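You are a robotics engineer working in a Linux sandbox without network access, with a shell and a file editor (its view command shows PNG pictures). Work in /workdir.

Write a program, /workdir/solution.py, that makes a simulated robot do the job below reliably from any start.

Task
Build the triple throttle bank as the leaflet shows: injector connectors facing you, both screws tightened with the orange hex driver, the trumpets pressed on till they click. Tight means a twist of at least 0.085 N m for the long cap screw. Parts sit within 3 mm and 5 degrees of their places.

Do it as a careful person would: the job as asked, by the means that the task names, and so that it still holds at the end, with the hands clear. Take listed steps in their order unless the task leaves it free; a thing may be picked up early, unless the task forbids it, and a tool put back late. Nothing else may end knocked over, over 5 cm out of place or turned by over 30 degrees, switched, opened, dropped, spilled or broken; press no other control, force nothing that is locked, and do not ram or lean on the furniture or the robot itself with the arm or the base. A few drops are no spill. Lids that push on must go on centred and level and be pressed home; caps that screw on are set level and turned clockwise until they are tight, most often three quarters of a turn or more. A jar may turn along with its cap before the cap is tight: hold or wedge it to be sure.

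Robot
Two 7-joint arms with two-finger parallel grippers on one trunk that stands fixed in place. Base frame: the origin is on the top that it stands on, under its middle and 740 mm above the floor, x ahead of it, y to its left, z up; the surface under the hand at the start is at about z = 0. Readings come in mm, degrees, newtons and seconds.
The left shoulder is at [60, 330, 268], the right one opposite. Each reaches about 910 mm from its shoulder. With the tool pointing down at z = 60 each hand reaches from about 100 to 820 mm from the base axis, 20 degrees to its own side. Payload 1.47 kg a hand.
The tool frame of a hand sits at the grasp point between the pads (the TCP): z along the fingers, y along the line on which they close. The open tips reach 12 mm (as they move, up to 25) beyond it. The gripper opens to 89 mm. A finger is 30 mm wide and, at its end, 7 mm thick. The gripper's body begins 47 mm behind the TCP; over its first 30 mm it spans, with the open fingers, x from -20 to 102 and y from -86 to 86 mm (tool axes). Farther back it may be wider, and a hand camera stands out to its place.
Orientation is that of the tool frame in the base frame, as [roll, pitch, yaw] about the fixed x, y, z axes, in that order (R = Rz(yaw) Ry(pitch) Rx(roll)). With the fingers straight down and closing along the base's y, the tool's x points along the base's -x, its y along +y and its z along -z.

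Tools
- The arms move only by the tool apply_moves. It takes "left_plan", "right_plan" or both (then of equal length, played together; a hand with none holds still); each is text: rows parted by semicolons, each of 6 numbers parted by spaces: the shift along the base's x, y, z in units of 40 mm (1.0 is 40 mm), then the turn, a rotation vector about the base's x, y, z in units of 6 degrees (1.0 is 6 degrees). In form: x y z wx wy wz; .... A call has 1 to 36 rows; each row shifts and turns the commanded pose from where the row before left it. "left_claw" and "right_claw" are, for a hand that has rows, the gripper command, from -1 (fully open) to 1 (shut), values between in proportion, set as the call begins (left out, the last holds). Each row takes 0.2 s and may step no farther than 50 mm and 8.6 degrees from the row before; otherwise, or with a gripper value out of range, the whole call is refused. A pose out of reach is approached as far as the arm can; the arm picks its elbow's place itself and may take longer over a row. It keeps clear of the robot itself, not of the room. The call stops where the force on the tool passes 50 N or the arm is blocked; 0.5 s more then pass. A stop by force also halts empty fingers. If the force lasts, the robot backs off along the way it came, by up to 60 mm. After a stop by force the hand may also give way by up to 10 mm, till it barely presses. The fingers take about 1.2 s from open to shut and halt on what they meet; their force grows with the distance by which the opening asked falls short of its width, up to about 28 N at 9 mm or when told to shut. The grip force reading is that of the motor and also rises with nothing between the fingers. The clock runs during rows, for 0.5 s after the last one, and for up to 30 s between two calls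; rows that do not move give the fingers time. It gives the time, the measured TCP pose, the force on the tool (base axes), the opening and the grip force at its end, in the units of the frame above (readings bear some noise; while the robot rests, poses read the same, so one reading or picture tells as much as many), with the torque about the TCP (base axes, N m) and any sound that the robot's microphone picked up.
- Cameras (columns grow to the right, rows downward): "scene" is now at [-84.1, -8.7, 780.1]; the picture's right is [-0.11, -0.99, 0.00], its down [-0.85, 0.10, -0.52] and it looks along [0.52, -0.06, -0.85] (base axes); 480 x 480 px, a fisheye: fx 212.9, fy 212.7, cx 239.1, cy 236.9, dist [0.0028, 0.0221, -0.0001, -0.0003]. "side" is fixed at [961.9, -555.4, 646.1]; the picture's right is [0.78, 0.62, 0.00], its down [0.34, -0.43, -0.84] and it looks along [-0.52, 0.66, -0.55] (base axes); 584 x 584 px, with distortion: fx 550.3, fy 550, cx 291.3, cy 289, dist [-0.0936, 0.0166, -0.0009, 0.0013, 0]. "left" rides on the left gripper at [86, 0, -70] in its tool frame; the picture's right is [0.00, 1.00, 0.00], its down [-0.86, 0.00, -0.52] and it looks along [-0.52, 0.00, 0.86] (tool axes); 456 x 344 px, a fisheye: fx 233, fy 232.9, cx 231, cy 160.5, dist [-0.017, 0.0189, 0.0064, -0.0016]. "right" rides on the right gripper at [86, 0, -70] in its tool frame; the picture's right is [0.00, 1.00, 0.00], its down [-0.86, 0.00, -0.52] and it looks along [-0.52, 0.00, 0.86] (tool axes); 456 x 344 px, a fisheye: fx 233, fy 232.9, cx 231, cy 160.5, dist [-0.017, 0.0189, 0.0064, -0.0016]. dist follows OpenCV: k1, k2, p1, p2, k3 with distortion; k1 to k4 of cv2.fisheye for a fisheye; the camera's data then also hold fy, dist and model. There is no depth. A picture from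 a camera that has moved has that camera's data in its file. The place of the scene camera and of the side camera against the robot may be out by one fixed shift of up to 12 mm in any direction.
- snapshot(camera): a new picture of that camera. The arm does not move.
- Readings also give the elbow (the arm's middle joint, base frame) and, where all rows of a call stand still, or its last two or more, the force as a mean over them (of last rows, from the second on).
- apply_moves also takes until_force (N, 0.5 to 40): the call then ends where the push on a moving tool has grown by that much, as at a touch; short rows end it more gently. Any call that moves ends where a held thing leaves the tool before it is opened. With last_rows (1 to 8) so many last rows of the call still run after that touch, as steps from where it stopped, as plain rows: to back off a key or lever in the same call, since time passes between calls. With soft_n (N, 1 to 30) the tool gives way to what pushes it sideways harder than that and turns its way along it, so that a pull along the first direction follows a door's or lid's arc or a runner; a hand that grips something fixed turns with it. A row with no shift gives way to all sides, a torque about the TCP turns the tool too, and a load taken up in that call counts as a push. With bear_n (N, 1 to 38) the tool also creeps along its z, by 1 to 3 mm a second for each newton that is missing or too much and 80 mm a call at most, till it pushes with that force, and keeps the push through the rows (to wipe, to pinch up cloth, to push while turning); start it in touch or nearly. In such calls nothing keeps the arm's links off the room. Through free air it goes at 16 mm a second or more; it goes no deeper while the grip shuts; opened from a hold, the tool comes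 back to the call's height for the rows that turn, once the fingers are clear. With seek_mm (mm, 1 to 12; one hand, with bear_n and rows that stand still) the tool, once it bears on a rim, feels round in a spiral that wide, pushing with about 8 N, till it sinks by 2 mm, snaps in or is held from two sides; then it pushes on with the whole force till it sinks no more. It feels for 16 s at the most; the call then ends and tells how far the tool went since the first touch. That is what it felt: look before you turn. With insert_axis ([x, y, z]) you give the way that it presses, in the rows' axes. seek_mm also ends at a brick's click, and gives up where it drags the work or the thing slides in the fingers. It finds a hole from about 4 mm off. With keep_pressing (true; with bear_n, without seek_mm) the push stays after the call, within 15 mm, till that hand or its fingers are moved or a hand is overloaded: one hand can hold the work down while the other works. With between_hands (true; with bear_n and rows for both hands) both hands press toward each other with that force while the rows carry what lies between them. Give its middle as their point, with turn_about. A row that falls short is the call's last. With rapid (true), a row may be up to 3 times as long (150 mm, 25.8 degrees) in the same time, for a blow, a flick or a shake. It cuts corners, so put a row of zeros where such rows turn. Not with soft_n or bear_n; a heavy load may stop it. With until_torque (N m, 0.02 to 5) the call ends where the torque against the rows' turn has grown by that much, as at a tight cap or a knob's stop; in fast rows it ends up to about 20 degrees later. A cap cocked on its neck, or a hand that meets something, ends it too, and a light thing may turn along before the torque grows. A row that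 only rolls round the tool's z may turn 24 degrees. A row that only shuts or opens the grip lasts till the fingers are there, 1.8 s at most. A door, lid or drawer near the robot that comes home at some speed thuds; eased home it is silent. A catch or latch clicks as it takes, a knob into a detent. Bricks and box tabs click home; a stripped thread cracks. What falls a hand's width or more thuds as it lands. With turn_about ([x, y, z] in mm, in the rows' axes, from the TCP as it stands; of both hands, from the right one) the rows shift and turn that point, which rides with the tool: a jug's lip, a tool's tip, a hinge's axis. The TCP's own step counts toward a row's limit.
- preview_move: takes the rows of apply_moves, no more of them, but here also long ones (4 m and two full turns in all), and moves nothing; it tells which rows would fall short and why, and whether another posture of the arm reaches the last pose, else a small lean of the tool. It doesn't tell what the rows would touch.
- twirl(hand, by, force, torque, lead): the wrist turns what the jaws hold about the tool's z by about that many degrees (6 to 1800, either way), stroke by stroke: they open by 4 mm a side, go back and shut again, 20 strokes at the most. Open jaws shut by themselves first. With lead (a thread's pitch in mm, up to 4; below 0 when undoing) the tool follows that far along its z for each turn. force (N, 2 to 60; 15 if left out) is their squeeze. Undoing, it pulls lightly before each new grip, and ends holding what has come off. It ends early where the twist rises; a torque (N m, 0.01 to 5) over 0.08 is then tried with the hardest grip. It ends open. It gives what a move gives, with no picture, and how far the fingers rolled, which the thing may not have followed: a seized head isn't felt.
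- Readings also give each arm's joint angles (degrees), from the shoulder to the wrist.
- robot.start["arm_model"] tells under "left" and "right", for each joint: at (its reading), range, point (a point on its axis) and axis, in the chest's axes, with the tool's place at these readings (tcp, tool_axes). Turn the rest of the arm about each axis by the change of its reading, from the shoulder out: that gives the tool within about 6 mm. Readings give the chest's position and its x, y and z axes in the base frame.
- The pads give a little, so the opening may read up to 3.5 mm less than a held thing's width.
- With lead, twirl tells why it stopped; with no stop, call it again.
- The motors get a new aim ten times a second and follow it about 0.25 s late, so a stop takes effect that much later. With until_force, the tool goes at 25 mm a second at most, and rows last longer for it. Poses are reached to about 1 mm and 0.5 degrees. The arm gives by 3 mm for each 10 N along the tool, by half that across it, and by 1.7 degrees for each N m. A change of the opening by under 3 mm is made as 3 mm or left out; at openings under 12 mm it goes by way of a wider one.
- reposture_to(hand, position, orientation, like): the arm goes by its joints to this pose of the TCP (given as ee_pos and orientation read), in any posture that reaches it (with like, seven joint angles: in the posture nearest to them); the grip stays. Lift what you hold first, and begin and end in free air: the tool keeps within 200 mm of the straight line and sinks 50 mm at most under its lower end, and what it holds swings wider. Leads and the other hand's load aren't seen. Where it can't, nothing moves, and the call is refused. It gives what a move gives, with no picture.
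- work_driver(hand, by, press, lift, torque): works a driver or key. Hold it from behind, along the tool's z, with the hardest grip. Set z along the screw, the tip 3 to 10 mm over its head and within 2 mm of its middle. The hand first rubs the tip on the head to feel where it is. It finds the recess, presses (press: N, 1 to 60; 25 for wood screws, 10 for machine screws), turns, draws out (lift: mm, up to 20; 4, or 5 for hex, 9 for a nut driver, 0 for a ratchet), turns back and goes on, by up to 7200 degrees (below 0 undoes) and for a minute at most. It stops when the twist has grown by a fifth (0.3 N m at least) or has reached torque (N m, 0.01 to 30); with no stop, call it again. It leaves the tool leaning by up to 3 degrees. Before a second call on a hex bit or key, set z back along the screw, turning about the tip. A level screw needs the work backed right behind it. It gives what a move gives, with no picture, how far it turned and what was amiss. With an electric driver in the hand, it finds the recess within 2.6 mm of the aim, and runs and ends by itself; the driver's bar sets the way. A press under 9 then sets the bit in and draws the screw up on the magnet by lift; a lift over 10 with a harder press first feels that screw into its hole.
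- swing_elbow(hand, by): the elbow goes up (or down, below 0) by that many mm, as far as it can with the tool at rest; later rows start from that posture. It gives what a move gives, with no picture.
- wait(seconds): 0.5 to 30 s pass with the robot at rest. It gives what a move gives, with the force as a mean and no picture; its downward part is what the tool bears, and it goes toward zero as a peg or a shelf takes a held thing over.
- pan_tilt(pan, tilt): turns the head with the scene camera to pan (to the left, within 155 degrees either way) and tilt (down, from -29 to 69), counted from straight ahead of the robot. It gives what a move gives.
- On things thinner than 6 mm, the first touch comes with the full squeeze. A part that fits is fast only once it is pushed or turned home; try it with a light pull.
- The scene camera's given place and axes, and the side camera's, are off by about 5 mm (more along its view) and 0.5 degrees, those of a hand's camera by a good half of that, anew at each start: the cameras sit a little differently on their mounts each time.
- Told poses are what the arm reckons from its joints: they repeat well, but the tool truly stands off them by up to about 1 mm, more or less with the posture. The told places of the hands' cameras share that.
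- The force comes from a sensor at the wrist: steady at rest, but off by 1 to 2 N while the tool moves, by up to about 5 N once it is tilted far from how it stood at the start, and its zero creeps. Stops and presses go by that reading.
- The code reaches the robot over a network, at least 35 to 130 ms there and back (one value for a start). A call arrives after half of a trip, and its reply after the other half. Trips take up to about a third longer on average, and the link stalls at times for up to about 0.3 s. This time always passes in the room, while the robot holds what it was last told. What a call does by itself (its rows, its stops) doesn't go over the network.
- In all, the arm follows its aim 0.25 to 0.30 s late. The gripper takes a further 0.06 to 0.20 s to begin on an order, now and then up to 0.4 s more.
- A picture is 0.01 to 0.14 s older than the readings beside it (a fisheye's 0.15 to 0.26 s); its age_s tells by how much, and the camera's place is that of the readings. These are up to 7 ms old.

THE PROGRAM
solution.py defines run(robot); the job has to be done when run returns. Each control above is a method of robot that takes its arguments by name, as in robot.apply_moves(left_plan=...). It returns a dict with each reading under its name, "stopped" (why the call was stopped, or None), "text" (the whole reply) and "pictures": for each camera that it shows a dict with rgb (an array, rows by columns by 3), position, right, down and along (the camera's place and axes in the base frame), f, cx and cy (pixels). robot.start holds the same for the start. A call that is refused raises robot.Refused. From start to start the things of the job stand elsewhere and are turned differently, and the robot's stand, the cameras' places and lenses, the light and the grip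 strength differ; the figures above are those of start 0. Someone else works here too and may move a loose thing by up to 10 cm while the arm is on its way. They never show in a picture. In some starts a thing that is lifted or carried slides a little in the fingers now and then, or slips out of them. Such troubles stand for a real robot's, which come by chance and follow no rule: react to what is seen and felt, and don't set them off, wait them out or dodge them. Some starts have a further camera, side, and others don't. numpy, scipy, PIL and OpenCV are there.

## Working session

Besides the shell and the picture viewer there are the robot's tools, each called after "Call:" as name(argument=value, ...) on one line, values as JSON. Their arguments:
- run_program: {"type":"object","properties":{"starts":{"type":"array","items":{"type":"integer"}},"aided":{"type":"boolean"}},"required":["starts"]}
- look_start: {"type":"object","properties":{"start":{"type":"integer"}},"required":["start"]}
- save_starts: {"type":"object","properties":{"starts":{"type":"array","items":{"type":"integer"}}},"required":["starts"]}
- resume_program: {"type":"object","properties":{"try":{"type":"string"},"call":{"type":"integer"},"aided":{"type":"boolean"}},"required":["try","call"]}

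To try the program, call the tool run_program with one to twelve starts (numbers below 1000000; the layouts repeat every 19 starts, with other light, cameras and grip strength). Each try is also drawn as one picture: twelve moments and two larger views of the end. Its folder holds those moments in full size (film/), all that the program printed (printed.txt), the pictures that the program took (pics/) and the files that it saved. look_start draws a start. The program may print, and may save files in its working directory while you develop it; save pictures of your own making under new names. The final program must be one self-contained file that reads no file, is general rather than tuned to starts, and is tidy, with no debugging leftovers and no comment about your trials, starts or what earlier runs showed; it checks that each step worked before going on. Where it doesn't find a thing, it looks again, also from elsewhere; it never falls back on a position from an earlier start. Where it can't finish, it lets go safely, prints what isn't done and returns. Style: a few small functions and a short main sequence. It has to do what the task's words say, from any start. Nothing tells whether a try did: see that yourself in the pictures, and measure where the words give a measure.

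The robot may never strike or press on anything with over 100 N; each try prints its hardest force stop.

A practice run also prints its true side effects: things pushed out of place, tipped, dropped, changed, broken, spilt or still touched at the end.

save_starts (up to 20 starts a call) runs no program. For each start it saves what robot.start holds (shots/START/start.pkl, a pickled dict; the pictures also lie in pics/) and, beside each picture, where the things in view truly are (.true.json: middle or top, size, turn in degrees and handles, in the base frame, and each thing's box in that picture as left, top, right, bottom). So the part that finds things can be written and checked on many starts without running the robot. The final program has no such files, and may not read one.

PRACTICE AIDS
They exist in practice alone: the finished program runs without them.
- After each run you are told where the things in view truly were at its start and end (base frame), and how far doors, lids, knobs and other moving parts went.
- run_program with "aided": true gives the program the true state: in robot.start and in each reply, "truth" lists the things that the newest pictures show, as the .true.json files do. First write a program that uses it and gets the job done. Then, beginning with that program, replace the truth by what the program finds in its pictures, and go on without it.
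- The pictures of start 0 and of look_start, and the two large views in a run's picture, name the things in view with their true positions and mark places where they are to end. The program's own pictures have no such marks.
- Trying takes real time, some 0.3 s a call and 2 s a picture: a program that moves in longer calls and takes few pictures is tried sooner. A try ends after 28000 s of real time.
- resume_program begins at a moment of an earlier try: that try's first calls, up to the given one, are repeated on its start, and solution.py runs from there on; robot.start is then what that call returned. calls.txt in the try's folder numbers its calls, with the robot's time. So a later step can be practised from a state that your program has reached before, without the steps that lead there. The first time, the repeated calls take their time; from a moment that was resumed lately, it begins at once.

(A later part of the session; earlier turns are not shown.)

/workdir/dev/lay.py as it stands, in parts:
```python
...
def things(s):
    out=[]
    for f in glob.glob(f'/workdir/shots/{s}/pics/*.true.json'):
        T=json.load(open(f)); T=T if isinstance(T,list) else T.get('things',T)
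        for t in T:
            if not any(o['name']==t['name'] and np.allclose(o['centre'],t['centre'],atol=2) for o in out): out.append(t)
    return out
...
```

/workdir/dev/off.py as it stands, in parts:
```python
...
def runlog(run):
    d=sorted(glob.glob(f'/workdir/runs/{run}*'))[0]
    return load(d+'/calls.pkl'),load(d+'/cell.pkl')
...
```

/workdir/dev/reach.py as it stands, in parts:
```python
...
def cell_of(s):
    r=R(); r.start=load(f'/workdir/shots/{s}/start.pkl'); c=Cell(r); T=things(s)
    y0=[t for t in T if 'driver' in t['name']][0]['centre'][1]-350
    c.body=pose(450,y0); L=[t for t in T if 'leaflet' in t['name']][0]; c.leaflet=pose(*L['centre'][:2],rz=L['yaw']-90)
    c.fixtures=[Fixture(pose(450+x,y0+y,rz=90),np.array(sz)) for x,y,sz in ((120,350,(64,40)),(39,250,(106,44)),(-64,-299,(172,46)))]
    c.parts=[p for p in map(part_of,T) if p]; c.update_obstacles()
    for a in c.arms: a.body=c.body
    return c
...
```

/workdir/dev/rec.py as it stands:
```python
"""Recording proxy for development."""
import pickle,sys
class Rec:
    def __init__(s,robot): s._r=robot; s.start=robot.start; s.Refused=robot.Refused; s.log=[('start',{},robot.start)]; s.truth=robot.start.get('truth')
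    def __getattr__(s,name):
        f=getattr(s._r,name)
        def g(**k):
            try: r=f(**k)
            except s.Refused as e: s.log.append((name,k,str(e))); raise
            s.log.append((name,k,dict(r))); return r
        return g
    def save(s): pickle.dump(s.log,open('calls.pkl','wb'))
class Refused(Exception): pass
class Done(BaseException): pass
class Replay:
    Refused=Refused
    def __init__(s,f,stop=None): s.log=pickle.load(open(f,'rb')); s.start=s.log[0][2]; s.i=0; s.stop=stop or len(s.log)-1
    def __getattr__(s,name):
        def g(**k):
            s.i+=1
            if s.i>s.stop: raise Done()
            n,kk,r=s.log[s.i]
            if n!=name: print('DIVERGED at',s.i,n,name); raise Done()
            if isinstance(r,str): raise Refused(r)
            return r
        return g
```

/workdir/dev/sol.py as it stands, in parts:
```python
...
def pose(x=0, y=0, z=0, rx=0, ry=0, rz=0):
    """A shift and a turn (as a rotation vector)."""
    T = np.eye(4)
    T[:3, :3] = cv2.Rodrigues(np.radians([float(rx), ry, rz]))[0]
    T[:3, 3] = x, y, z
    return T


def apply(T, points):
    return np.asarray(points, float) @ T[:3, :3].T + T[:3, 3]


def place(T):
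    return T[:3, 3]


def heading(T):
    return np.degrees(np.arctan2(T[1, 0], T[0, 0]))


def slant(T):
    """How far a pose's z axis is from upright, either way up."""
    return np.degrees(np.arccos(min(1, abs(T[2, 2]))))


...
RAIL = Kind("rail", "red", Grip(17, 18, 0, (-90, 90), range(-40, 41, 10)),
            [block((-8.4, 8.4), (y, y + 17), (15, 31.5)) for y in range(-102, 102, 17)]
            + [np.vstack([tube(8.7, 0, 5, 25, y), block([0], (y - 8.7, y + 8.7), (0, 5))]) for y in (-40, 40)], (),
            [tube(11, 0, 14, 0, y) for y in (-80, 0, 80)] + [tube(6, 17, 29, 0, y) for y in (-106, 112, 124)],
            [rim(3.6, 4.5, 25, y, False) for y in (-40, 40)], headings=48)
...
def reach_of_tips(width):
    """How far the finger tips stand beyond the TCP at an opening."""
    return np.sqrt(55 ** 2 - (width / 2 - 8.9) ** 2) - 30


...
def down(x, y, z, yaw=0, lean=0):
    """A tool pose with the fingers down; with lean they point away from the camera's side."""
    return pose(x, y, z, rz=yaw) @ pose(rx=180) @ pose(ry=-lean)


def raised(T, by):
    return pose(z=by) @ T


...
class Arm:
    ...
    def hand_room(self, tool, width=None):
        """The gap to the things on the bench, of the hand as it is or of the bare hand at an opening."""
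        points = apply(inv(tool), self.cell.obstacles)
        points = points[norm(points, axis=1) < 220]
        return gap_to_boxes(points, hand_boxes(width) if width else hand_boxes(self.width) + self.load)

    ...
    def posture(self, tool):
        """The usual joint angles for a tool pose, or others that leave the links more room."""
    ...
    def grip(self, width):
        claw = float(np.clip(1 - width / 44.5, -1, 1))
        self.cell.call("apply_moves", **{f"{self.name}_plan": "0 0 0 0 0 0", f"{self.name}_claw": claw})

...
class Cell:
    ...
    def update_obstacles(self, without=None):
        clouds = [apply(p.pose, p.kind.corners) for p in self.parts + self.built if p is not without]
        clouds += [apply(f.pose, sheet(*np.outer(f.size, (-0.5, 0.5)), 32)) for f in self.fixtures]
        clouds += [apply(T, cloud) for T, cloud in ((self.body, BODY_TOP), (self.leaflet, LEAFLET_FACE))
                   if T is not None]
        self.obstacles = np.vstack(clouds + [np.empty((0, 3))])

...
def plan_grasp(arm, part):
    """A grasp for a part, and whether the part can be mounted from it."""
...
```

```bash
cd /workdir && ls; ls dev; cat dev/spy.py; cat dev/off.py; cat dev/reach.py; cat dev/slips.py; cat dev/tr.sh
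```

```text
dev
my
pics
runs
shots
solution.py
src
src_026
start0
__pycache__
build.py
e1.py
exp.py
fitbody.py
kin.py
lay.py
mont.py
off.py
reach.py
rec.py
show.py
slips.py
sol.py
spy.py
t1.py
t10.py
t11.py
t12.py
t13.py
t14.py
t15.py
t16.py
t17.py
t18.py
t19.py
t2.py
t3.py
t4.py
t5.py
t6.py
t7.py
t8.py
t9.py
tr.sh
vis.py
wrapper.py
xlib.py
"""Debug tracing by monkeypatching."""
import sol, numpy as np, functools, traceback, pickle
from sol import *
from rec import Rec
np.set_printoptions(precision=1,suppress=True,linewidth=170)
LOG=open('trace.txt','w'); DEPTH=[0]; CELL_=[None]
def P(*a): print('  '*DEPTH[0]+' '.join(str(x) for x in a),file=LOG,flush=True)
def fmt(v):
    if isinstance(v,sol.Part): return f'{v.kind.name}{fmt(v.pose)} s{v.score:.2f}'
    if isinstance(v,np.ndarray) and v.shape==(4,4):
        tilt=np.degrees(np.arccos(min(1,abs(v[2,2]))))
        return f'[{v[0,3]:.1f} {v[1,3]:.1f} {v[2,3]:.1f} h{heading(v):.1f}'+(f' t{tilt:.1f}]' if tilt>0.3 else ']')
    if isinstance(v,(sol.Arm,sol.Kind)): return v.name
    if isinstance(v,(sol.Cell,sol.View)): return ''
    if isinstance(v,(tuple,list)): return '('+' '.join(fmt(x) for x in v)+')'
    if isinstance(v,float): return f'{v:.2f}'
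    return str(v)
def trace(owner,name,nest=True):
    f=getattr(owner,name)
    @functools.wraps(f)
    def g(*a,**k):
        if nest: P('>',name,*[fmt(x) for x in a]); DEPTH[0]+=1
        try: r=f(*a,**k)
        except Trouble as e: P('!',name,e); raise
        finally:
            if nest: DEPTH[0]-=1
        if nest:
            if r is not None: P('<',name,fmt(r))
        else: P('=',name,*[fmt(x) for x in a[:2]],'->',fmt(r))
        return r
    setattr(owner,name,g)
SKIP=('left','right','chest','head','text','truth','pictures','clock','arm_model','stops so far','stopped in')
def install(robot,names=()):
    rec=Rec(robot); old=sol.Cell.call
    def call(s,control,**k):
        CELL_[0]=s
        try: r=old(s,control,**k)
        except Trouble as e: P('REFUSED',control,k,e); raise
        if control=='wait': return r
        h=k.get('hand') or ('left' if 'left_plan' in k else 'right'); a=s.arms[h=='left']; R=s.reply
        extra={x:v for x,v in R.items() if not x.startswith(SKIP) and v is not None}
        opt={x:v for x,v in k.items() if not x.endswith('plan') and x not in('hand','position','orientation','like')}
        P(f'#{len(rec.log)-1} {R["clock"]:.0f}s',control[:5],h[0],fmt(a.tool),'F',a.read('contact_force'),'w',a.width,opt or '',extra or '')
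        return r
    sol.Cell.call=call
    oldlook=sol.Arm.look
    def look(s):
        v=oldlook(s); T=rec.log[-1][2].get('truth') or []
        near=[t for t in T if np.hypot(*(np.array(t['centre'][:2])-place(s.tool)[:2]))<45]
        if s.held:
            k=s.held.kind; C=s.carried.pose; mid=apply(C,{'injector':(7,0,34),'rail':(11,11.5,16)}.get(k.name,(0,0,k.height/2)))
            c=[t for t in T if t['name'].endswith(k.name)]
            if c:
                t=min(c,key=lambda t:norm(t['centre']-mid))
                P(f'#{len(rec.log)-1} HELD',k.name,'err(tool)',(t['centre']-mid)@s.tool[:3,:3],'tilt',t['tilt'],'dyaw',round(wrap(t['yaw']-90-heading(C))) if not k.round else '','w',s.width)
                return v
        near=[t for t in near if np.hypot(*(np.array(t['centre'][:2])-place(s.tool)[:2]))<30]
        P(f'#{len(rec.log)-1} look',*[f"TRUE {t['name'].split()[-1]} {t['centre']} y{t['yaw']} t{t['tilt']}" for t in near])
        return v
    sol.Arm.look=look
    for n in ('fit_part','fit_body'): trace(sol,n,False)
    oldfit=sol.fit
    def fit(views,e,colour,T,fr,axes=None,reach=6,lens=0):
        r=oldfit(views,e,colour,T,fr,axes,reach,lens)
        if reach==12: P('SLIDE',(place(r[0])-place(T))@views[0].tool[:3,:3],f'tilt {turn_between(T,r[0])@views[0].tool[:3,1]:.1f} s{r[1]:.2f}')
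        return r
    sol.fit=fit
    sol.print=lambda *a: (P('PRINT',*a),print(*a))
    for n in ('fetch','sight','close_in','take','put_back','check_hold','recover','offer','feel_in','press_seal','press_trumpet','let_go','seen_at','twist','face_connector',*names):
        if hasattr(sol,n): trace(sol,n)
    if hasattr(sol,'STEPS'): sol.STEPS[:]=[(w,p,[getattr(sol,f.__name__,f) for f in fs]) for w,p,fs in sol.STEPS]
    oldtake=sol.take
    def take(arm,part,hold):
        oldtake(arm,part,hold)
        if part.kind is sol.DRIVER: arm.look()
    sol.take=take
    return rec
def guarded(rec,fn):
    try: fn(rec)
    except Exception: P(traceback.format_exc()); print(traceback.format_exc()[-200:])
    finally:
        rec.save()
        c=CELL_[0]
        if c:
            c.robot=None; pickle.dump(c,open('cell.pkl','wb'))
def resumed(robot,run):
    import glob
    c=pickle.load(open(sorted(glob.glob(f'/workdir/runs/{run}*'))[0]+'/cell.pkl','rb'))
    c.robot=robot; c.reply=robot.start; c.sounds=''
    K={k.name:k for k in vars(sol).values() if isinstance(k,sol.Kind)}
    fix=lambda p: p and p._replace(kind=K[p.kind.name])
    c.parts=[fix(p) for p in c.parts]; c.built=[fix(p) for p in c.built]
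    for a in c.arms: a.held=fix(a.held)
    c.update_obstacles(); return c
import sys,pickle; sys.path.insert(0,'/workdir/dev')
import build
from sol import *
from mont import mont
from lay import things
np.set_printoptions(precision=1,suppress=True,linewidth=170)
def load(f): return pickle.load(open(f,'rb'))
class FakeArm:
    def __init__(s): s.lens_fix=np.eye(4)
def views(f):
    arms={'left':FakeArm(),'right':FakeArm()}; out=[]
    for d in load(f):
        h=d['cam']
        if h not in arms: continue
        a=arms[h]; a.tool=pose(*d[h+'_pos']); a.tool[:3,:3]=d[h+'_R']; a.width=d[h+'_w']
        v=View(d,a); v.tag=d['tag']; v.hand=h; out.append(v)
    return out
def show(v,pts=None,scale=4,gain=1.5,pad=14,box=None):
    im=cv2.resize(np.clip(v.rgb*gain,0,255).astype(np.uint8),None,fx=scale,fy=scale,interpolation=cv2.INTER_CUBIC)
    if pts is not None and len(pts):
        uv=v.project(pts)
        for u,w in (uv+.5)*scale-.5: cv2.circle(im,(int(round(u)),int(round(w))),1,(255,255,0),-1)
        if box is None: box=np.r_[np.maximum(uv.min(0)-pad,0),uv.max(0)+pad].astype(int)
    if box is not None and len(box): im=im[box[1]*scale:box[3]*scale,box[0]*scale:box[2]*scale]
    return im
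from rec import Replay,Done
import sol
def replay(run,fn=None,stop=None):
    r=Replay(f'/workdir/runs/{run}/calls.pkl',stop); V=[]; c=Cell(r); old=Arm.look
    def look(s):
        v=old(s); v.i=r.i; v.hand=s.name; V.append(v); return v
    Arm.look=look
    try: (fn or Cell.survey)(c)
    except Done: pass
    finally: Arm.look=old
    return c,V
def closeups(f):
    out={}
    for name,p,h,tool,pic,fix in load(f):
        a=FakeArm(); a.lens_fix=fix; a.tool=tool; a.width=88.7
        out.setdefault(name,(p,[]))[1].append(View(pic,a))
    return out
import glob,functools
@functools.lru_cache(4)
def runlog(run):
    d=sorted(glob.glob(f'/workdir/runs/{run}*'))[0]
    return load(d+'/calls.pkl'),load(d+'/cell.pkl')
def view_at(run,i):
    L,c=runlog(run); h=L[i][1]['camera']; a=c.arms[h=='left']
    j=i
    while h+'_ee_pos' not in L[j][2]: j-=1
    c.reply=L[j][2]; return View(L[i][2]['pictures'][h],a)
def truth_at(run,i,name,near=None):
    L,c=runlog(run); v=view_at(run,i); near=place(v.tool)[:2] if near is None else near
    return min([t for t in L[i][2]['truth'] if name in t['name']],key=lambda t:norm(np.array(t['centre'][:2])-near))
def overlay(v,p,scale=5,**k): return show(v,apply(p.pose,p.kind.edges(v,p.pose).mean(1)),scale,**k)
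import sys; sys.path.insert(0,'/workdir/dev')
from off import *
import time
K={k.name:k for k in vars(sol).values() if isinstance(k,Kind)}
class R: pass
def part_of(t):
    n=t['name'].split()[-1]
    if n not in K: return None
    T=pose(*t['centre'][:2],4 if K[n].sunk else 0,rz=t['yaw']-90+(30 if n=='driver' else 0))
    return Part(K[n],T@pose(*{'injector':(-7,0),'rail':(-11,-11.5)}.get(n,(0,0))))
def cell_of(s):
    r=R(); r.start=load(f'/workdir/shots/{s}/start.pkl'); c=Cell(r); T=things(s)
    y0=[t for t in T if 'driver' in t['name']][0]['centre'][1]-350
    c.body=pose(450,y0); L=[t for t in T if 'leaflet' in t['name']][0]; c.leaflet=pose(*L['centre'][:2],rz=L['yaw']-90)
    c.fixtures=[Fixture(pose(450+x,y0+y,rz=90),np.array(sz)) for x,y,sz in ((120,350,(64,40)),(39,250,(106,44)),(-64,-299,(172,46)))]
    c.parts=[p for p in map(part_of,T) if p]; c.update_obstacles()
    for a in c.arms: a.body=c.body
    return c
if __name__=='__main__':
  for s in range(19):
    c=cell_of(s); o=[]
    for k in (SEAL,INJECTOR,SPACER,RAIL,SCREW,DRIVER,TRUMPET):
        for p in [p for p in c.parts if p.kind is k]:
            a=c.arms[int(p.pose[1,3]>0)]
            try:
                T,f=plan_grasp(a,p); T=p.pose@T; c.update_obstacles(without=p); room=a.hand_room(T,k.grip.width+12); c.update_obstacles()
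                if not f or room<5: o.append(f'{k.name}{place(p.pose)[:2].astype(int)} h{heading(T):.0f} l{slant(T):.0f} r{room:.0f}')
            except Trouble as e: o.append('!!!'+str(e))
        c.parts=[p for p in c.parts if p.kind is not k or k is DRIVER]; c.update_obstacles()
    print(s,'; '.join(o),flush=True)
"""Lists slides and drops per run from the HELD lines and the truth."""
import sys,re,glob
for d in sorted(sum([glob.glob(f'/workdir/runs/{a}*') for a in sys.argv[1:]],[])):
    out=[];n=0;L=open(d+'/trace.txt').read().split('\n')
    for i,l in enumerate(L):
        m=re.search(r'#(\d+) HELD (\w+) err\(tool\) \[(.*?)\] tilt (\d+) dyaw (\S*) w (\S+)',l)
        if m:
            n+=1; e=[float(x) for x in m[3].split()]
            if max(map(abs,e))>2.4 or int(m[4])>(3 if m[2]=='driver' else 1):
                s=L[i+1].strip()
                out.append(f'   #{m[1]} {m[2]} err {e} tilt {m[4]} w{m[6]} | {s[:50]}')
    print(d.split('/')[-1],n,'holds'); print('\n'.join(out))
#!/bin/bash
# usage: tr.sh run pattern-from nlines [cols]
d=$(ls -d /workdir/runs/${1}* | head -1); sed -n "/$2/,\$p" $d/trace.txt | head -${3:-80} | sed "s/{'until_force': \([0-9]*\)}/uf\1/; s/{'[a-z]*_claw': \(.\{3,4\}\)[0-9]*}/claw\1/; s/'stopped': .stopped in row \([0-9]*\) ([a-z]* hand): the force on the tool changed by as much.*tool got./TOUCH r\1/; s/'stopped': .stopped in row \([0-9]*\) ([a-z]* hand): the force on the tool passed its limit at \([0-9]*\) N.*measured one./SPIKE \2 r\1/; s/ apply / /; s/^ *//" | cut -c1-${4:-190}
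```

View /workdir/start0/pics/000_side.png

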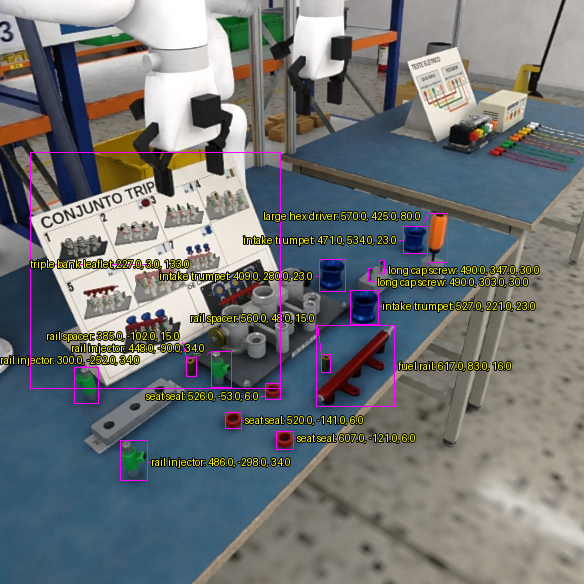

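```bash
cd /workdir && cat dev/lay.py; cat dev/rec.py; cat dev/wrapper.py; ls runs | tail -12; cat > dev/t20.py <<'EOF'
import sys; sys.path.insert(0,'/workdir/dev')
from reach import *
from spy import resumed
L,c=runlog('034_start8')
K={k.name:k for k in vars(sol).values() if isinstance(k,Kind)}
fix=lambda p: p._replace(kind=K[p.kind.name])
c.parts=[fix(p) for p in c.parts]; c.built=[fix(p) for p in c.built]
print(place(c.body),heading(c.body))
for p in c.parts: print(p.kind.name,place(p.pose),heading(p.pose),p.score)
for t in things(8): print(t['name'],t['centre'],t['yaw'])
p=[p for p in c.parts if p.kind is RAIL][0]
c.update_obstacles(without=p)
for a in c.arms:
  for yaw in (-90,90):
    for sh in (-40,-20,0,20,40):
        T=down(0,0,0,heading(p.pose)+yaw); T=pose(*(apply(p.pose,(0,0,17))-apply(T,(sh,0,reach_of_tips(18)))))@T
        print(a.name,yaw,sh,round(a.hand_room(T,30),1),[a.posture(raised(T,z)) is not None for z in (0,80)])
EOF
python3 dev/t20.py
```

```text
import json,glob,numpy as np
def things(s):
    out=[]
    for f in glob.glob(f'/workdir/shots/{s}/pics/*.true.json'):
        T=json.load(open(f)); T=T if isinstance(T,list) else T.get('things',T)
        for t in T:
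            if not any(o['name']==t['name'] and np.allclose(o['centre'],t['centre'],atol=2) for o in out): out.append(t)
    return out
if __name__=='__main__':
  for s in range(19):
    T=things(s); L=[t for t in T if 'leaflet' in t['name']][0]
    a=np.radians(L['yaw']-90); n=np.array([np.cos(a),np.sin(a)]); u=np.array([-n[1],n[0]])
    o=[]
    for t in T:
        if t is L: continue
        p=np.array(t['centre'][:2]); d=p-L['centre'][:2]
        r=min(np.hypot(p[0]-60,abs(p[1])-330),999)
        if r<270 or (d@n<200 and abs(d@u)<290): o.append(f"{t['name'].split()[-1]}{p.astype(int).tolist()} r{r:.0f} n{d@n:.0f} u{d@u:.0f}")
    print(s,len(T),'; '.join(o))
"""Recording proxy for development."""
import pickle,sys
class Rec:
    def __init__(s,robot): s._r=robot; s.start=robot.start; s.Refused=robot.Refused; s.log=[('start',{},robot.start)]; s.truth=robot.start.get('truth')
    def __getattr__(s,name):
        f=getattr(s._r,name)
        def g(**k):
            try: r=f(**k)
            except s.Refused as e: s.log.append((name,k,str(e))); raise
            s.log.append((name,k,dict(r))); return r
        return g
    def save(s): pickle.dump(s.log,open('calls.pkl','wb'))
class Refused(Exception): pass
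class Done(BaseException): pass
class Replay:
    Refused=Refused
    def __init__(s,f,stop=None): s.log=pickle.load(open(f,'rb')); s.start=s.log[0][2]; s.i=0; s.stop=stop or len(s.log)-1
    def __getattr__(s,name):
        def g(**k):
            s.i+=1
            if s.i>s.stop: raise Done()
            n,kk,r=s.log[s.i]
            if n!=name: print('DIVERGED at',s.i,n,name); raise Done()
            if isinstance(r,str): raise Refused(r)
            return r
        return g
import sys; sys.path.insert(0,'/workdir/dev')
import sol, spy
def run(robot): spy.guarded(spy.install(robot), sol.run)
026_start3
027_start10
028_start10
029_start10
030_start0
031_start0
032_start0
033_start0
034_start1
034_start11
034_start8
034_start9
[450.7  74.7  -0. ] -0.06416280921071256
seal [ -60.1 -603.8   -0. ] 0.0 -0.14528234108508342
seal [ 194.4 -611.3    0. ] 0.0 -0.07566127733591621
trumpet [274.  294.6  -0. ] 0.0 0.5176508790684
trumpet [432.5 419.7  -0. ] 0.0 0.588505214948113
trumpet [566.7 286.7  -0. ] 0.0 0.5548472241162441
driver [570.8 425.2   4. ] 40.0 0.5551963333023953
rail [518.1  98.7   0. ] -9.000000000000007 0.6181883312094012
seal [ 279.9 -612.2    0. ] 0.0 0.10595556531335049
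seat seal [600.0, -117.0, 6.0] -31.0
rail injector [468.0, -214.0, 34.0] -9.0
seat seal [332.0, -153.0, 6.0] 15.0
rail injector [524.0, -292.0, 34.0] 92.0
seat seal [538.0, -72.0, 6.0] -99.0
rail injector [601.0, -179.0, 34.0] -108.0
rail spacer [587.0, -322.0, 15.0] 154.0
rail spacer [511.0, -185.0, 15.0] 2.0
fuel rail [532.0, 108.0, 16.0] 81.0
long cap screw [490.0, 303.0, 30.0] 90.0
long cap screw [490.0, 347.0, 30.0] 90.0
intake trumpet [566.0, 286.0, 23.0] -76.0
intake trumpet [273.0, 294.0, 23.0] 13.0
intake trumpet [432.0, 419.0, 23.0] 160.0
triple bank leaflet [180.0, 32.0, 133.0] 90.0
large hex driver [570.0, 425.0, 80.0] 90.0
right -90 -40 -8.2 [True, True]
right -90 -20 -5.9 [True, True]
right -90 0 -8.3 [True, True]
right -90 20 -7.2 [True, True]
right -90 40 -5.6 [True, True]
right 90 -40 -5.6 [True, True]
right 90 -20 -7.2 [True, True]
right 90 0 -8.3 [True, True]
right 90 20 -5.9 [True, True]
right 90 40 -8.2 [True, True]
left -90 -40 -8.2 [True, True]
left -90 -20 -5.9 [True, True]
left -90 0 -8.3 [True, True]
left -90 20 -7.2 [True, True]
left -90 40 -5.6 [True, True]
left 90 -40 -5.6 [True, True]
left 90 -20 -7.2 [True, True]
left 90 0 -8.3 [True, True]
left 90 20 -5.9 [True, True]
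left 90 40 -8.2 [True, True]
```

```bash
cd /workdir && dev/tr.sh 034_start9 'fetch  rail' 60 170; python3 - <<'EOF'
import sys; sys.path.insert(0,'/workdir/dev')
from lay import things
import numpy as np
from collections import defaultdict
D=defaultdict(list)
for s in range(19):
    for t in things(s): D[t['name']].append(t['centre'][:2])
for k,v in D.items(): print(k,len(v),np.min(v,0),np.max(v,0))
EOF
```

```text
> fetch  rail
> sight right rail[591.3 -17.1 0.0 h160.0] s0.59
#599 701s repos r [591.6 -17.6 186.4 h70.0] F [ 0.  -0.8 -1.2] w 23.5  
#601 look TRUE rail [575.0, -24.0, 16.0] y-110.0 t0
= fit_part () rail[590.3 -18.5 0.0 h160.0] s0.69 -> rail[590.2 -18.5 0.0 h159.3] s0.89
< sight rail[590.2 -18.5 0.0 h159.3] s0.89
> close_in right rail[590.2 -18.5 0.0 h159.3] s0.89 [0.0 -0.0 42.0 h-90.0]
#602 704s r [591.5 -17.5 186.6 h69.9] F [-0.1 -0.8 -1.2] w 29.5 claw0.32 
#603 705s repos r [590.4 -19.0 110.2 h69.4] F [-0.6 -0.5 -0.8] w 29.5  
#605 look TRUE rail [575.0, -24.0, 16.0] y-110.0 t0
= fit_part () rail[590.2 -18.5 0.0 h159.3] s0.89 -> rail[590.3 -18.0 0.0 h159.2] s0.74
#606 708s r [590.7 -17.4 65.9 h69.4] F [ 0.  -0.8 -1.1] w 29.5 uf8 
#607 709s r [590.9 -18.5 66.7 h69.4] F [ 0.2 -1.2 -0.9] w 29.5 uf8 
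#608 710s r [589.8 -18.3 66.9 h69.4] F [ 0.1 -0.8 -1.2] w 29.5 uf8 
#609 711s r [590.7 -18.3 65.8 h69.4] F [-0.1 -0.7 -1.2] w 29.5 uf8 
#610 712s r [589.7 -18.2 66.8 h69.4] F [-0.1 -0.7 -1.1] w 29.5 uf8 
#612 look TRUE rail [575.0, -24.0, 16.0] y-110.0 t0
= fit_part () rail[590.3 -18.0 0.0 h159.2] s0.74 -> rail[590.2 -18.0 0.0 h159.4] s0.73
< close_in rail[590.2 -18.0 0.0 h159.4] s0.73
> take right rail[590.2 -18.0 0.0 h159.4] s0.73 [0.0 -0.0 42.0 h-90.0]
#613 714s r [590.7 -17.3 65.8 h69.4] F [-0.1 -0.7 -1.2] w 29.5 uf8 
#614 714s r [590.9 -17.6 67.0 h69.4] F [-0.1 -0.8 -1.2] w 29.5 uf8 
#615 715s r [590.0 -18.6 66.1 h69.4] F [ 0.  -0.8 -1. ] w 29.5 uf8 
#616 716s r [589.9 -17.5 66.9 h69.4] F [ 0.  -0.9 -1.2] w 29.5 uf8 
#617 717s r [590.0 -17.8 66.7 h69.4] F [ 0.  -0.8 -1.1] w 29.5 uf8 
#618 718s r [590.5 -17.6 42.2 h69.4] F [-0.3 -0.9 -1.3] w 29.5 uf8 
#619 720s r [591.2 -18.5 42.3 h69.4] F [-0.4 -0.7 -1. ] w 18.0 claw1.0 
#621 look TRUE rail [576.0, -24.0, 16.0] y-111.0 t0
= fit_part () rail[590.2 -18.0 0.0 h159.4] s0.73 -> rail[591.2 -18.3 0.0 h159.3] s0.59
#622 722s r [590.6 -18.4 51.8 h69.4] F [-0.1 -0.7 -2.8] w 18.0  
#623 724s r [590.5 -18.2 121.6 h69.4] F [-0.2 -0.6 -2.9] w 18.0  
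< fetch right
> offer right [0.0 0.0 90.0 h0.0] 13
#624 725s repos r [590.4 -18.5 149.5 h69.4] F [-0.8 -0.8 -2.9] w 18.0  
#625 729s repos r [450.9 -26.3 185.5 h-89.8] F [-0.1 -0.7 -2.8] w 18.0  
#626 731s r [451.7 -25.5 163.4 h-89.7] F [ 0.  -0.9 -2.6] w 18.0 uf8 
> check_hold right
#628 HELD rail err(tool) [-1.1  0.4  0.4] tilt 0 dyaw 0 w 18.0
SLIDE [ 1.2  0.1 -2.8] tilt 0.0 s0.73
< check_hold 
= fit_body () [450.9 -25.8 0.0 h-0.1] -> ([450.9 -26.2 0.0 h-0.2] 0.95)
< offer [450.9 -24.8 129.5 h-90.0]
> feel_in right [450.9 -24.8 129.5 h-90.0] 13 5
#629 734s r [451.2 -25.7 146.1 h-90.2] F [-0.1 -0.8 -2.7] w 18.0 uf8 
#630 734s r [451.0 -24.3 146.7 h-90.2] F [ 0.  -0.8 -2.7] w 18.0 uf8 
#631 735s r [451.0 -24.5 146.6 h-90.2] F [ 0.  -0.7 -2.9] w 18.0 uf8 
#632 739s r [451.2 -24.7 131.9 h-90.2] F [-0.1 -0.9 -2.7] w 18.0 uf6 {TOUCH r13}
> let_go right 40
#633 740s r [451.4 -24.6 131.9 h-90.2] F [-0.1 -0.7 -1.3] w 27.6 claw0.39 
#634 742s r [450.7 -24.7 172.1 h-90.2] F [-0.2 -0.7 -1.3] w 27.6  
< let_go rail[450.9 -26.1 92.4 h-0.3] s1.00
> seen_at right rail [0.0 0.0 90.0 h0.0]
#636 look TRUE seal [450.0, -25.0, 51.0] y19.0 t0 TRUE injector [457.0, -25.0, 69.0] y90.0 t0 TRUE rail [462.0, -13.0, 106.0] y90.0 t3
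= fit_body () [450.9 -25.8 0.0 h-0.1] -> ([451.0 -26.3 0.0 h-0.2] 0.66)
= fit_part () rail[451.0 -26.3 90.0 h-0.2] s1.00 -> rail[450.5 -27.2 95.8 h-0.3] s0.72
< seen_at [-0.4 -0.9 5.8 h-0.1]
> fetch  screw
#637 746s repos r [419.9 -470.7 320.7 h-0.1] F [ 0.1 -0.6 -1.4] w 27.6  
#638 748s l [419.9 470.2 319.0 h-0.2] F [-0.4 -0.2  0.3] w 88.8 claw-1.0 
#639 750s repos l [489.5 226.8 120.3 h-60.1] F [-0.2 -0.3  0.3] w 88.8  
seat seal 57 [ 193. -576.] [625.  49.]
rail injector 57 [ 199. -570.] [641. -17.]
rail spacer 38 [ 232. -543.] [649.  48.]
fuel rail 19 [ 497. -231.] [617. 165.]
long cap screw 38 [490. 103.] [490. 347.]
intake trumpet 57 [ 241. -104.] [598. 534.]
triple bank leaflet 19 [162. -74.] [234. 134.]
large hex driver 19 [570. 225.] [570. 425.]
```

```bash
cd /workdir && cat > dev/reach2.py <<'EOF'
import sys; sys.path.insert(0,'/workdir/dev')
from reach import *
HOMES={SEAL:[(*a,45) for a in SEATS],INJECTOR:[(*a,35) for a in SEATS],SPACER:[(*a,60) for a in POSTS],RAIL:[(0,0,90)],SCREW:[(*a,56.5) for a in POSTS],DRIVER:[],TRUMPET:[(*a,75) for a in BORES]}
for s in map(int,sys.argv[1:]) if sys.argv[1:] else range(19):
    c=cell_of(s); o=[]
    for k in (SEAL,INJECTOR,SPACER,RAIL,SCREW,DRIVER,TRUMPET):
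        for p in [p for p in c.parts if p.kind is k]:
            a=c.arms[int(p.pose[1,3]>0)]
            try:
                T,f=plan_grasp(a,p); T=p.pose@T; c.update_obstacles(without=p); room=a.hand_room(T,k.grip.width+12); c.update_obstacles()
                if not f or room<5: o.append(f'{k.name}{(place(p.pose)[:2]-place(c.body)[:2]).astype(int)} h{heading(T):.0f} l{slant(T):.0f} r{room:.0f}')
            except Trouble as e: o.append('!!!'+str(e))
        c.parts=[p for p in c.parts if p.kind is not k or k is DRIVER]
        c.built+=[Part(k,c.body@pose(*h)) for h in HOMES[k]]; c.update_obstacles()
    print(s,'; '.join(o),flush=True)
EOF
python3 dev/reach2.py
```

```text
0 
1 injector[-250 -321] h5 l30 r26; trumpet[-209  337] h-8 l20 r37
2 seal[-229 -323] h-22 l20 r15; trumpet[-165  315] h-22 l10 r54
3 seal[-105 -143] h21 l0 r2; spacer[55 41] h-8 l0 r2
4 
5 injector[-162 -372] h-28 l10 r64; spacer[-100 -102] h6 l0 r2; trumpet[-161  335] h-6 l10 r64
6 seal[ 62 -30] h-6 l0 r5; injector[-218 -262] h-18 l30 r56
7 !!!the rail at [520. -54.] cannot be reached; trumpet[-174  291] h-15 l10 r18; trumpet[-183  441] h28 l10 r70
8 !!!the rail at [519.  98.] cannot be reached; trumpet[-177  219] h28 l10 r10
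9 
10 seal[-257 -329] h-1 l30 r13; injector[-204 -159] h-41 l20 r13
11 spacer[-212 -327] h-28 l20 r38; rail[ 75 -23] h-95 l10 r3; trumpet[-167  400] h-2 l10 r49
12 spacer[-212 -285] h-18 l20 r10
13 
14 seal[ -74 -170] h74 l0 r4; trumpet[-173  340] h41 l10 r16
15 spacer[-218 -291] h-4 l20 r37
16 injector[-239 -289] h8 l30 r10; trumpet[-169  418] h21 l10 r54
17 seal[-217 -406] h-22 l20 r57; seal[-192 -235] h-10 l10 r9
18 seal[  60 -153] h-59 l0 r3; injector[-187 -395] h-4 l20 r77; trumpet[-184  327] h18 l20 r34
```

```bash
cd /workdir && python3 dev/slips.py 034 026; grep -l "left the tool\|slipped out" runs/*/trace.txt; for f in runs/034_start1 runs/034_start9; do echo $f; grep -n "left the tool\|PRINT\|^> fetch\|heard" $f/trace.txt | cut -c1-220; done
```

```text
026_start0 16 holds
   #482 screw err [2.5, -1.0, 0.5] tilt 1 w9.7 | SLIDE [ 0.4 -0.3  0.3] tilt 0.5 s0.90
026_start1 5 holds
   #85 seal err [103.7, -10.5, 66.6] tilt 0 w21.1 | ! check_hold the seal slipped out of the fingers
   #151 seal err [-0.6, 79.7, 21.3] tilt 0 w20.9 | ! check_hold the seal slipped out of the fingers
   #186 seal err [-0.0, 80.2, 22.1] tilt 0 w20.9 | ! check_hold the seal slipped out of the fingers
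026_start10 23 holds

026_start3 17 holds

034_start1 6 holds
   #88 seal err [105.6, -9.3, 67.5] tilt 0 w20.0 | ! check_hold the seal slipped out of the fingers
034_start11 31 holds

034_start8 14 holds

034_start9 24 holds
   #202 seal err [-0.8, -0.3, 2.6] tilt 0 w21.6 | SLIDE [-0.3  0.2  2.6] tilt 0.0 s0.85
   #453 injector err [-7.2, -0.6, 2.3] tilt 15 w11.5 | SLIDE [-18.2  -0.2   5.1] tilt -17.2 s0.69
   #754 driver err [-0.8, -0.6, 11.1] tilt 1 w26.9 | SLIDE [-0.4 -0.  12.5] tilt 0.3 s0.85
   #899 trumpet err [1.8, -323.2, 102.7] tilt 0 w0.0 | ! check_hold the trumpet slipped out of the finger
runs/016_start4/trace.txt
runs/026_start1/trace.txt
runs/026_start10/trace.txt
runs/032_start0/trace.txt
runs/033_start0/trace.txt
runs/034_start1/trace.txt
runs/034_start9/trace.txt
runs/034_start1
52:> fetch  seal
83:    #83 98s apply r [554.4 -95.6 107.4 h14.8] F [ 0.1 -0.2  0.1] w 20.0  {'stopped': 'stopped in row 5 (right hand): the held thing left the tool; the commanded pose is now the measured one'}
93:PRINT Trouble: the seal slipped out of the fingers.
96:> fetch  seal
127:PRINT Trouble: there is no room to mount the seal.
142:> fetch  seal
176:PRINT Trouble: there is no room to mount the seal.
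191:> fetch  seal
217:PRINT Trouble: there is no room to mount the seal.
232:> fetch  seal
257:PRINT Trouble: there is no room to mount the seal.
266:    #198 239s apply r [579.4 -254.8 88.1 h0.0] F [ 0.3 -0.3  0.3] w 20.5 {'until_force': 5} {'stopped': 'stopped in row 5 (right hand): the held thing left the tool; the commanded pose is now the measured one'}
271:> fetch  seal
299:PRINT Trouble: there is no room to mount the seal.
300:PRINT Not done: the seals, the injectors, the spacers, the rail, putting the screws in, tightening the screws, putting the driver back, setting the connectors straight, the trumpets
runs/034_start9
52:> fetch  seal
128:> fetch  seal
155:    #133 159s apply r [461.2 -201.0 27.8 h90.1] F [-0.1 -0.2  0. ] w 23.3 {'right_claw': 0.5393258426966292} {'stopped': 'stopped in row 1 (right hand): the held thing left the tool; the commanded pose is now the mea
207:> fetch  seal
236:    #192 228s apply r [508.6 -331.8 27.9 h14.9 t0.3] F [-0.1  0.  -0.2] w 24.5 {'right_claw': 0.5393258426966292} {'stopped': 'stopped in row 1 (right hand): the held thing left the tool; the commanded pose is now th
287:> fetch  injector
337:> fetch  injector
383:> fetch  injector
559:PRINT Trouble: the injector does not go in.
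575:> fetch  injector
629:> fetch  spacer
699:> fetch  spacer
770:> fetch  rail
826:> fetch  screw
886:> fetch  screw
935:> fetch  driver
984:PRINT Trouble: the screw is not tight.
1004:> fetch  driver
1146:> fetch  trumpet
1177:    #892 1547s apply l [569.1 211.5 127.7 h-15.2 t0.3] F [-0.7  0.1  0.6] w 27.6  {'stopped': 'stopped in row 5 (left hand): the held thing left the tool; the commanded pose is now the measured one'}
1189:PRINT Trouble: the trumpet slipped out of the fingers.
1192:> fetch  trumpet
1256:  #946 1614s apply l [400.3 -104.3 145.8 h0.1] F [ 0.1 -0.1  1. ] w 40.3 {'until_force': 22} {'stopped': "stopped in row 16 (left hand): the force on the tool changed by as much as was asked; the commanded pose now 
1264:> fetch  trumpet
1333:  #1001 1682s apply l [399.8 -25.0 146.3 h0.2 t0.4] F [ 0.1 -1.5  1.6] w 34.3 {'until_force': 30} {'stopped': "stopped in row 21 (left hand): the force on the tool changed by as much as was asked; the commanded pose
1341:> fetch  trumpet
1415:  #1065 1758s apply l [400.4 54.9 145.9 h-0.3] F [-1.  -1.2  0.8] w 38.9 {'until_force': 30} {'stopped': "stopped in row 19 (left hand): the force on the tool changed by as much as was asked; the commanded pose now 
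```

```bash
cd /workdir && cat dev/t19.py; for f in runs/034_start11 runs/034_start9 runs/026_start0 runs/026_start10 runs/026_start3; do echo $f; grep -A1 "HELD driver" $f/trace.txt | grep -v "^--" | cut -c1-120; grep -n "recess" $f/trace.txt | cut -c1-40; done
```

```text
from t17 import *
from scipy.optimize import minimize
data=[]
for run in ['024_start0','024_start1','024_start10']:
    txt=open(f'/workdir/runs/{run}/trace.txt').read().split('\n')
    for n,l in enumerate(txt):
        m=re.search(r'-> injector\[(\S+) (\S+) (\S+) h([-\d.]+)',l)
        if m and 'TRUE' in txt[n-1] and 'fit_part' in l:
            j=int(re.search(r'#(\d+)',txt[n-1]).group(1)); v=view_at(run,j); x,y,z,h=map(float,m.groups())
            t=truth_at(run,j,'injector'); 
            if norm(place(v.eye)-[x,y,z+35])<200: data.append([v,pose(x,y,round(z/35)*35,rz=t['yaw']-90)])
print(len(data))
def model(p):
    r,z0,z1,zc,ang,L,w,t,sw,s0,s1,zs,rs=p
    C=pose(z=zc,ry=-ang)
    return [tube(r,z0,z1),apply(C,block((4,L),(-w,w),(-t,t)))],[tube(rs,zs,68),apply(C,block((L,L+.1),(-sw,sw),(s0,s1)))]
S=4
for d in data:
    v,T=d; uv=v.project(apply(T,INJECTOR.corners)); a=np.maximum(uv.min(0)-8,0).astype(int); b=(uv.max(0)+8).astype(int)
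    g=v.channel('green')[a[1]:b[1],a[0]:b[0]]; loc=cv2.dilate(g,np.ones((5,5)))
    soft=np.clip(g/np.maximum(loc,0.45*g.max()),0,1)
    d+=[a,soft,v.clear[a[1]:b[1],a[0]:b[0]]]
def render(d,m,T=None):
    v,T0,a,soft,clear=d; T=T0 if T is None else T; cv=np.zeros(np.array(soft.shape)*S,np.uint8)
    for sols,val in zip(m,(255,0)):
        for s in sols: cv2.fillConvexPoly(cv,cv2.convexHull(np.int32(((v.project(apply(T,s))-a+.5)*S-.5)*16)),val,shift=4)
    return cv2.GaussianBlur(cv2.resize(cv,soft.shape[::-1],interpolation=cv2.INTER_AREA).astype(np.float32)/255,(0,0),1.1)
def cost(d,m,T=None): return (((render(d,m,T)-d[3])**2)[d[4]]).sum()
p=np.array([9.85,22.4,51,35.4,24,22,6.7,4.5,5,-4.5,3,50,6])
for it in range(3):
    m=model(p)
    for d in data:
        x=minimize(lambda x:cost(d,m,d[1]@pose(x[0],x[1],rz=x[2]))+3*x[2]**2,np.zeros(3),method='Nelder-Mead',options=dict(initial_simplex=np.vstack([np.zeros(3),np.eye(3)*.7]),maxfev=40)).x
        d[1]=d[1]@pose(x[0],x[1])
    def tot(p): m=model(p); return sum(cost(d,m) for d in data)
    best=tot(p)
    for step in (1,1,.5,.5,.25):
        for k in range(len(p)):
            for sg in (1,-1):
                q=p.copy(); q[k]+=sg*step*(2 if k==4 else 1); c=tot(q)
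                if c<best: best,p=c,q
    print(best,p.round(2).tolist(),flush=True)
m=model(p); ims=[show(d[0],apply(d[1],d[0].outline(m[0],d[1],m[1]).mean(1)),4,pad=8) for d in data[::2][:15]]
mont(ims,'/workdir/my/a.png',5,rgb=True)
runs/034_start11
  #625 HELD driver err(tool) [ 1.5 -0.1 -0.6] tilt 0 dyaw -90 w 26.9
< fetch left
    #629 HELD driver err(tool) [ 1.2 -0.8  0.1] tilt 0 dyaw -90 w 26.9
    SLIDE [-3.2 -0.   1.3] tilt -2.0 s1.00
      #638 HELD driver err(tool) [ 2.  -0.5 -1.4] tilt 2 dyaw -90 w 26.9
      SLIDE [-1.4  0.  -0.5] tilt -0.8 s1.00
  #719 HELD driver err(tool) [ 1.5 -0.3 -0.9] tilt 0 dyaw -89 w 26.9
< fetch left
    #723 HELD driver err(tool) [ 0.6 -0.4 -0.6] tilt 0 dyaw -89 w 26.9
    SLIDE [-3.4 -0.1  0.7] tilt -2.1 s1.00
      #731 HELD driver err(tool) [ 1.8 -0.1 -0.8] tilt 2 dyaw -89 w 26.9
      SLIDE [ 0.7 -0.2 -0.8] tilt 0.4 s1.00
  #818 HELD driver err(tool) [ 1.5 -0.8 -0.7] tilt 1 dyaw -30 w 26.9
< fetch left
    #822 HELD driver err(tool) [ 1.5 -0.7 -0.7] tilt 1 dyaw -30 w 26.9
    SLIDE [-1.1 -0.3 -0.2] tilt -0.7 s1.00
    #841 HELD driver err(tool) [ 0.1 -1.  -2.2] tilt 0 dyaw -30 w 26.9
    SLIDE [-3.5 -0.3 -0.8] tilt -2.1 s1.00
      #850 HELD driver err(tool) [ 1.7  0.  -1.2] tilt 2 dyaw -30 w 26.9
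      SLIDE [-1.1 -0.1  0.1] tilt -0.7 s1.00
  #873 HELD driver err(tool) [ 1.6 -0.8 -0.9] tilt 1 dyaw -90 w 26.9
< fetch left
    #877 HELD driver err(tool) [ 1.  -0.3 -0.9] tilt 2 dyaw -90 w 26.9
    SLIDE [ 0.2 -0.2  0.4] tilt 0.1 s1.00
    #896 HELD driver err(tool) [ 0.6 -0.4 -1.4] tilt 0 dyaw -90 w 26.9
    SLIDE [-2.8 -0.1 -0.3] tilt -1.7 s1.00
881:#633 838s work_ l [469.9 -115.5 221.
993:#726 1017s work_ l [475.8 -115.6 221
1138:#845 1411s work_ l [475.5 -34.8 220
runs/034_start9
  #736 HELD driver err(tool) [ 0.1 -0.4 -0.9] tilt 0 dyaw -30 w 26.9
< fetch left
    #740 HELD driver err(tool) [ 0.3 -0.2 -0.6] tilt 0 dyaw -30 w 26.9
    SLIDE [-0.7  0.  -0.5] tilt -0.4 s1.00
      #754 HELD driver err(tool) [-0.8 -0.6 11.1] tilt 1 dyaw -29 w 26.9
      SLIDE [-0.4 -0.  12.5] tilt 0.3 s0.85
  #780 HELD driver err(tool) [-0.3 -0.4 -0.4] tilt 0 dyaw -30 w 26.9
< fetch left
    #784 HELD driver err(tool) [ 0.2  0.3 -0. ] tilt 0 dyaw -30 w 26.9
    SLIDE [ 0.2  0.1 -0. ] tilt 0.1 s1.00
    #799 HELD driver err(tool) [ 0.4 -0.3 -0.1] tilt 0 dyaw -30 w 26.9
    SLIDE [-1.3  0.1 -0.1] tilt -0.8 s1.00
    #821 HELD driver err(tool) [-1.  -0.5 -0.9] tilt 2 dyaw -30 w 26.9
    SLIDE [-3.9  0.1 -0.9] tilt -2.4 s1.00
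runs/026_start0
    #517 HELD driver err(tool) [ 0.7 -0.5 -0. ] tilt 0 dyaw -30 w 26.8
    SLIDE [ 0.2  0.2 -0.1] tilt 0.1 s1.00
    #537 HELD driver err(tool) [-0.8 -0.1 -0.7] tilt 1 dyaw -29 w 26.8
    SLIDE [-3.   0.2 -1. ] tilt -1.6 s1.00
    #557 HELD driver err(tool) [-0.6 -0.1 -0.6] tilt 1 dyaw -30 w 26.8
    SLIDE [-3.7  0.3 -0.3] tilt -2.0 s0.77
runs/026_start10
    #548 HELD driver err(tool) [ 1.1 -0.6 -0. ] tilt 0 dyaw -30 w 26.8
    SLIDE [2.2 0.1 0.1] tilt 1.2 s1.00
      #561 HELD driver err(tool) [-0.5  0.2 -1.4] tilt 3 dyaw -30 w 26.8
      SLIDE [-4.5  0.1 -0.1] tilt -2.4 s0.96
    #589 HELD driver err(tool) [ 0.2 -0.1 -0.1] tilt 0 dyaw -30 w 26.8
    SLIDE [ 0.9  0.1 -0.3] tilt 0.5 s1.00
    #609 HELD driver err(tool) [ 0.2 -0.2 -1.6] tilt 0 dyaw -30 w 26.8
    SLIDE [ 1.7  0.2 -1.8] tilt 1.0 s1.00
      #616 HELD driver err(tool) [-1.2 -0.5 -0.2] tilt 2 dyaw -29 w 26.8
      SLIDE [-0.9 -0.1 -0.3] tilt -0.5 s1.00
    #725 HELD driver err(tool) [-0.2  0.2 -0.5] tilt 2 dyaw -90 w 26.8
    SLIDE [0.4 0.2 0.1] tilt 0.2 s1.00
    #745 HELD driver err(tool) [-0.   0.8 -1.1] tilt 3 dyaw -89 w 26.8
    SLIDE [-2.9  0.2  0.2] tilt -1.6 s0.96
763:#556 849s work_ l [476.9 -60.4 227.8
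845:#611 1044s work_ l [477.2 14.7 231.8
runs/026_start3
    #529 HELD driver err(tool) [ 1.1 -0.5 -0.7] tilt 0 dyaw -29 w 26.8
    SLIDE [ 1.5 -0.1 -0.1] tilt 0.7 s0.65
      #538 HELD driver err(tool) [ 0.3  0.2 -0.9] tilt 0 dyaw -29 w 26.8
      SLIDE [1.4 0.1 0.2] tilt 0.6 s0.58
    #569 HELD driver err(tool) [ 1.4  1.5 -0.7] tilt 1 dyaw -91 w 26.8
    SLIDE [ 1.4  0.3 -0.3] tilt 0.7 s0.51
    #588 HELD driver err(tool) [ 1.5  1.6 -1.8] tilt 1 dyaw -92 w 26.8
    SLIDE [ 0.5  0.8 -0.1] tilt 0.2 s0.60
    #607 HELD driver err(tool) [-0.6  1.7 -2.2] tilt 3 dyaw -92 w 26.8
    SLIDE [-2.7  0.7 -1.3] tilt -1.7 s0.70
724:#533 706s work_ l [474.0 -61.2 233.0
```

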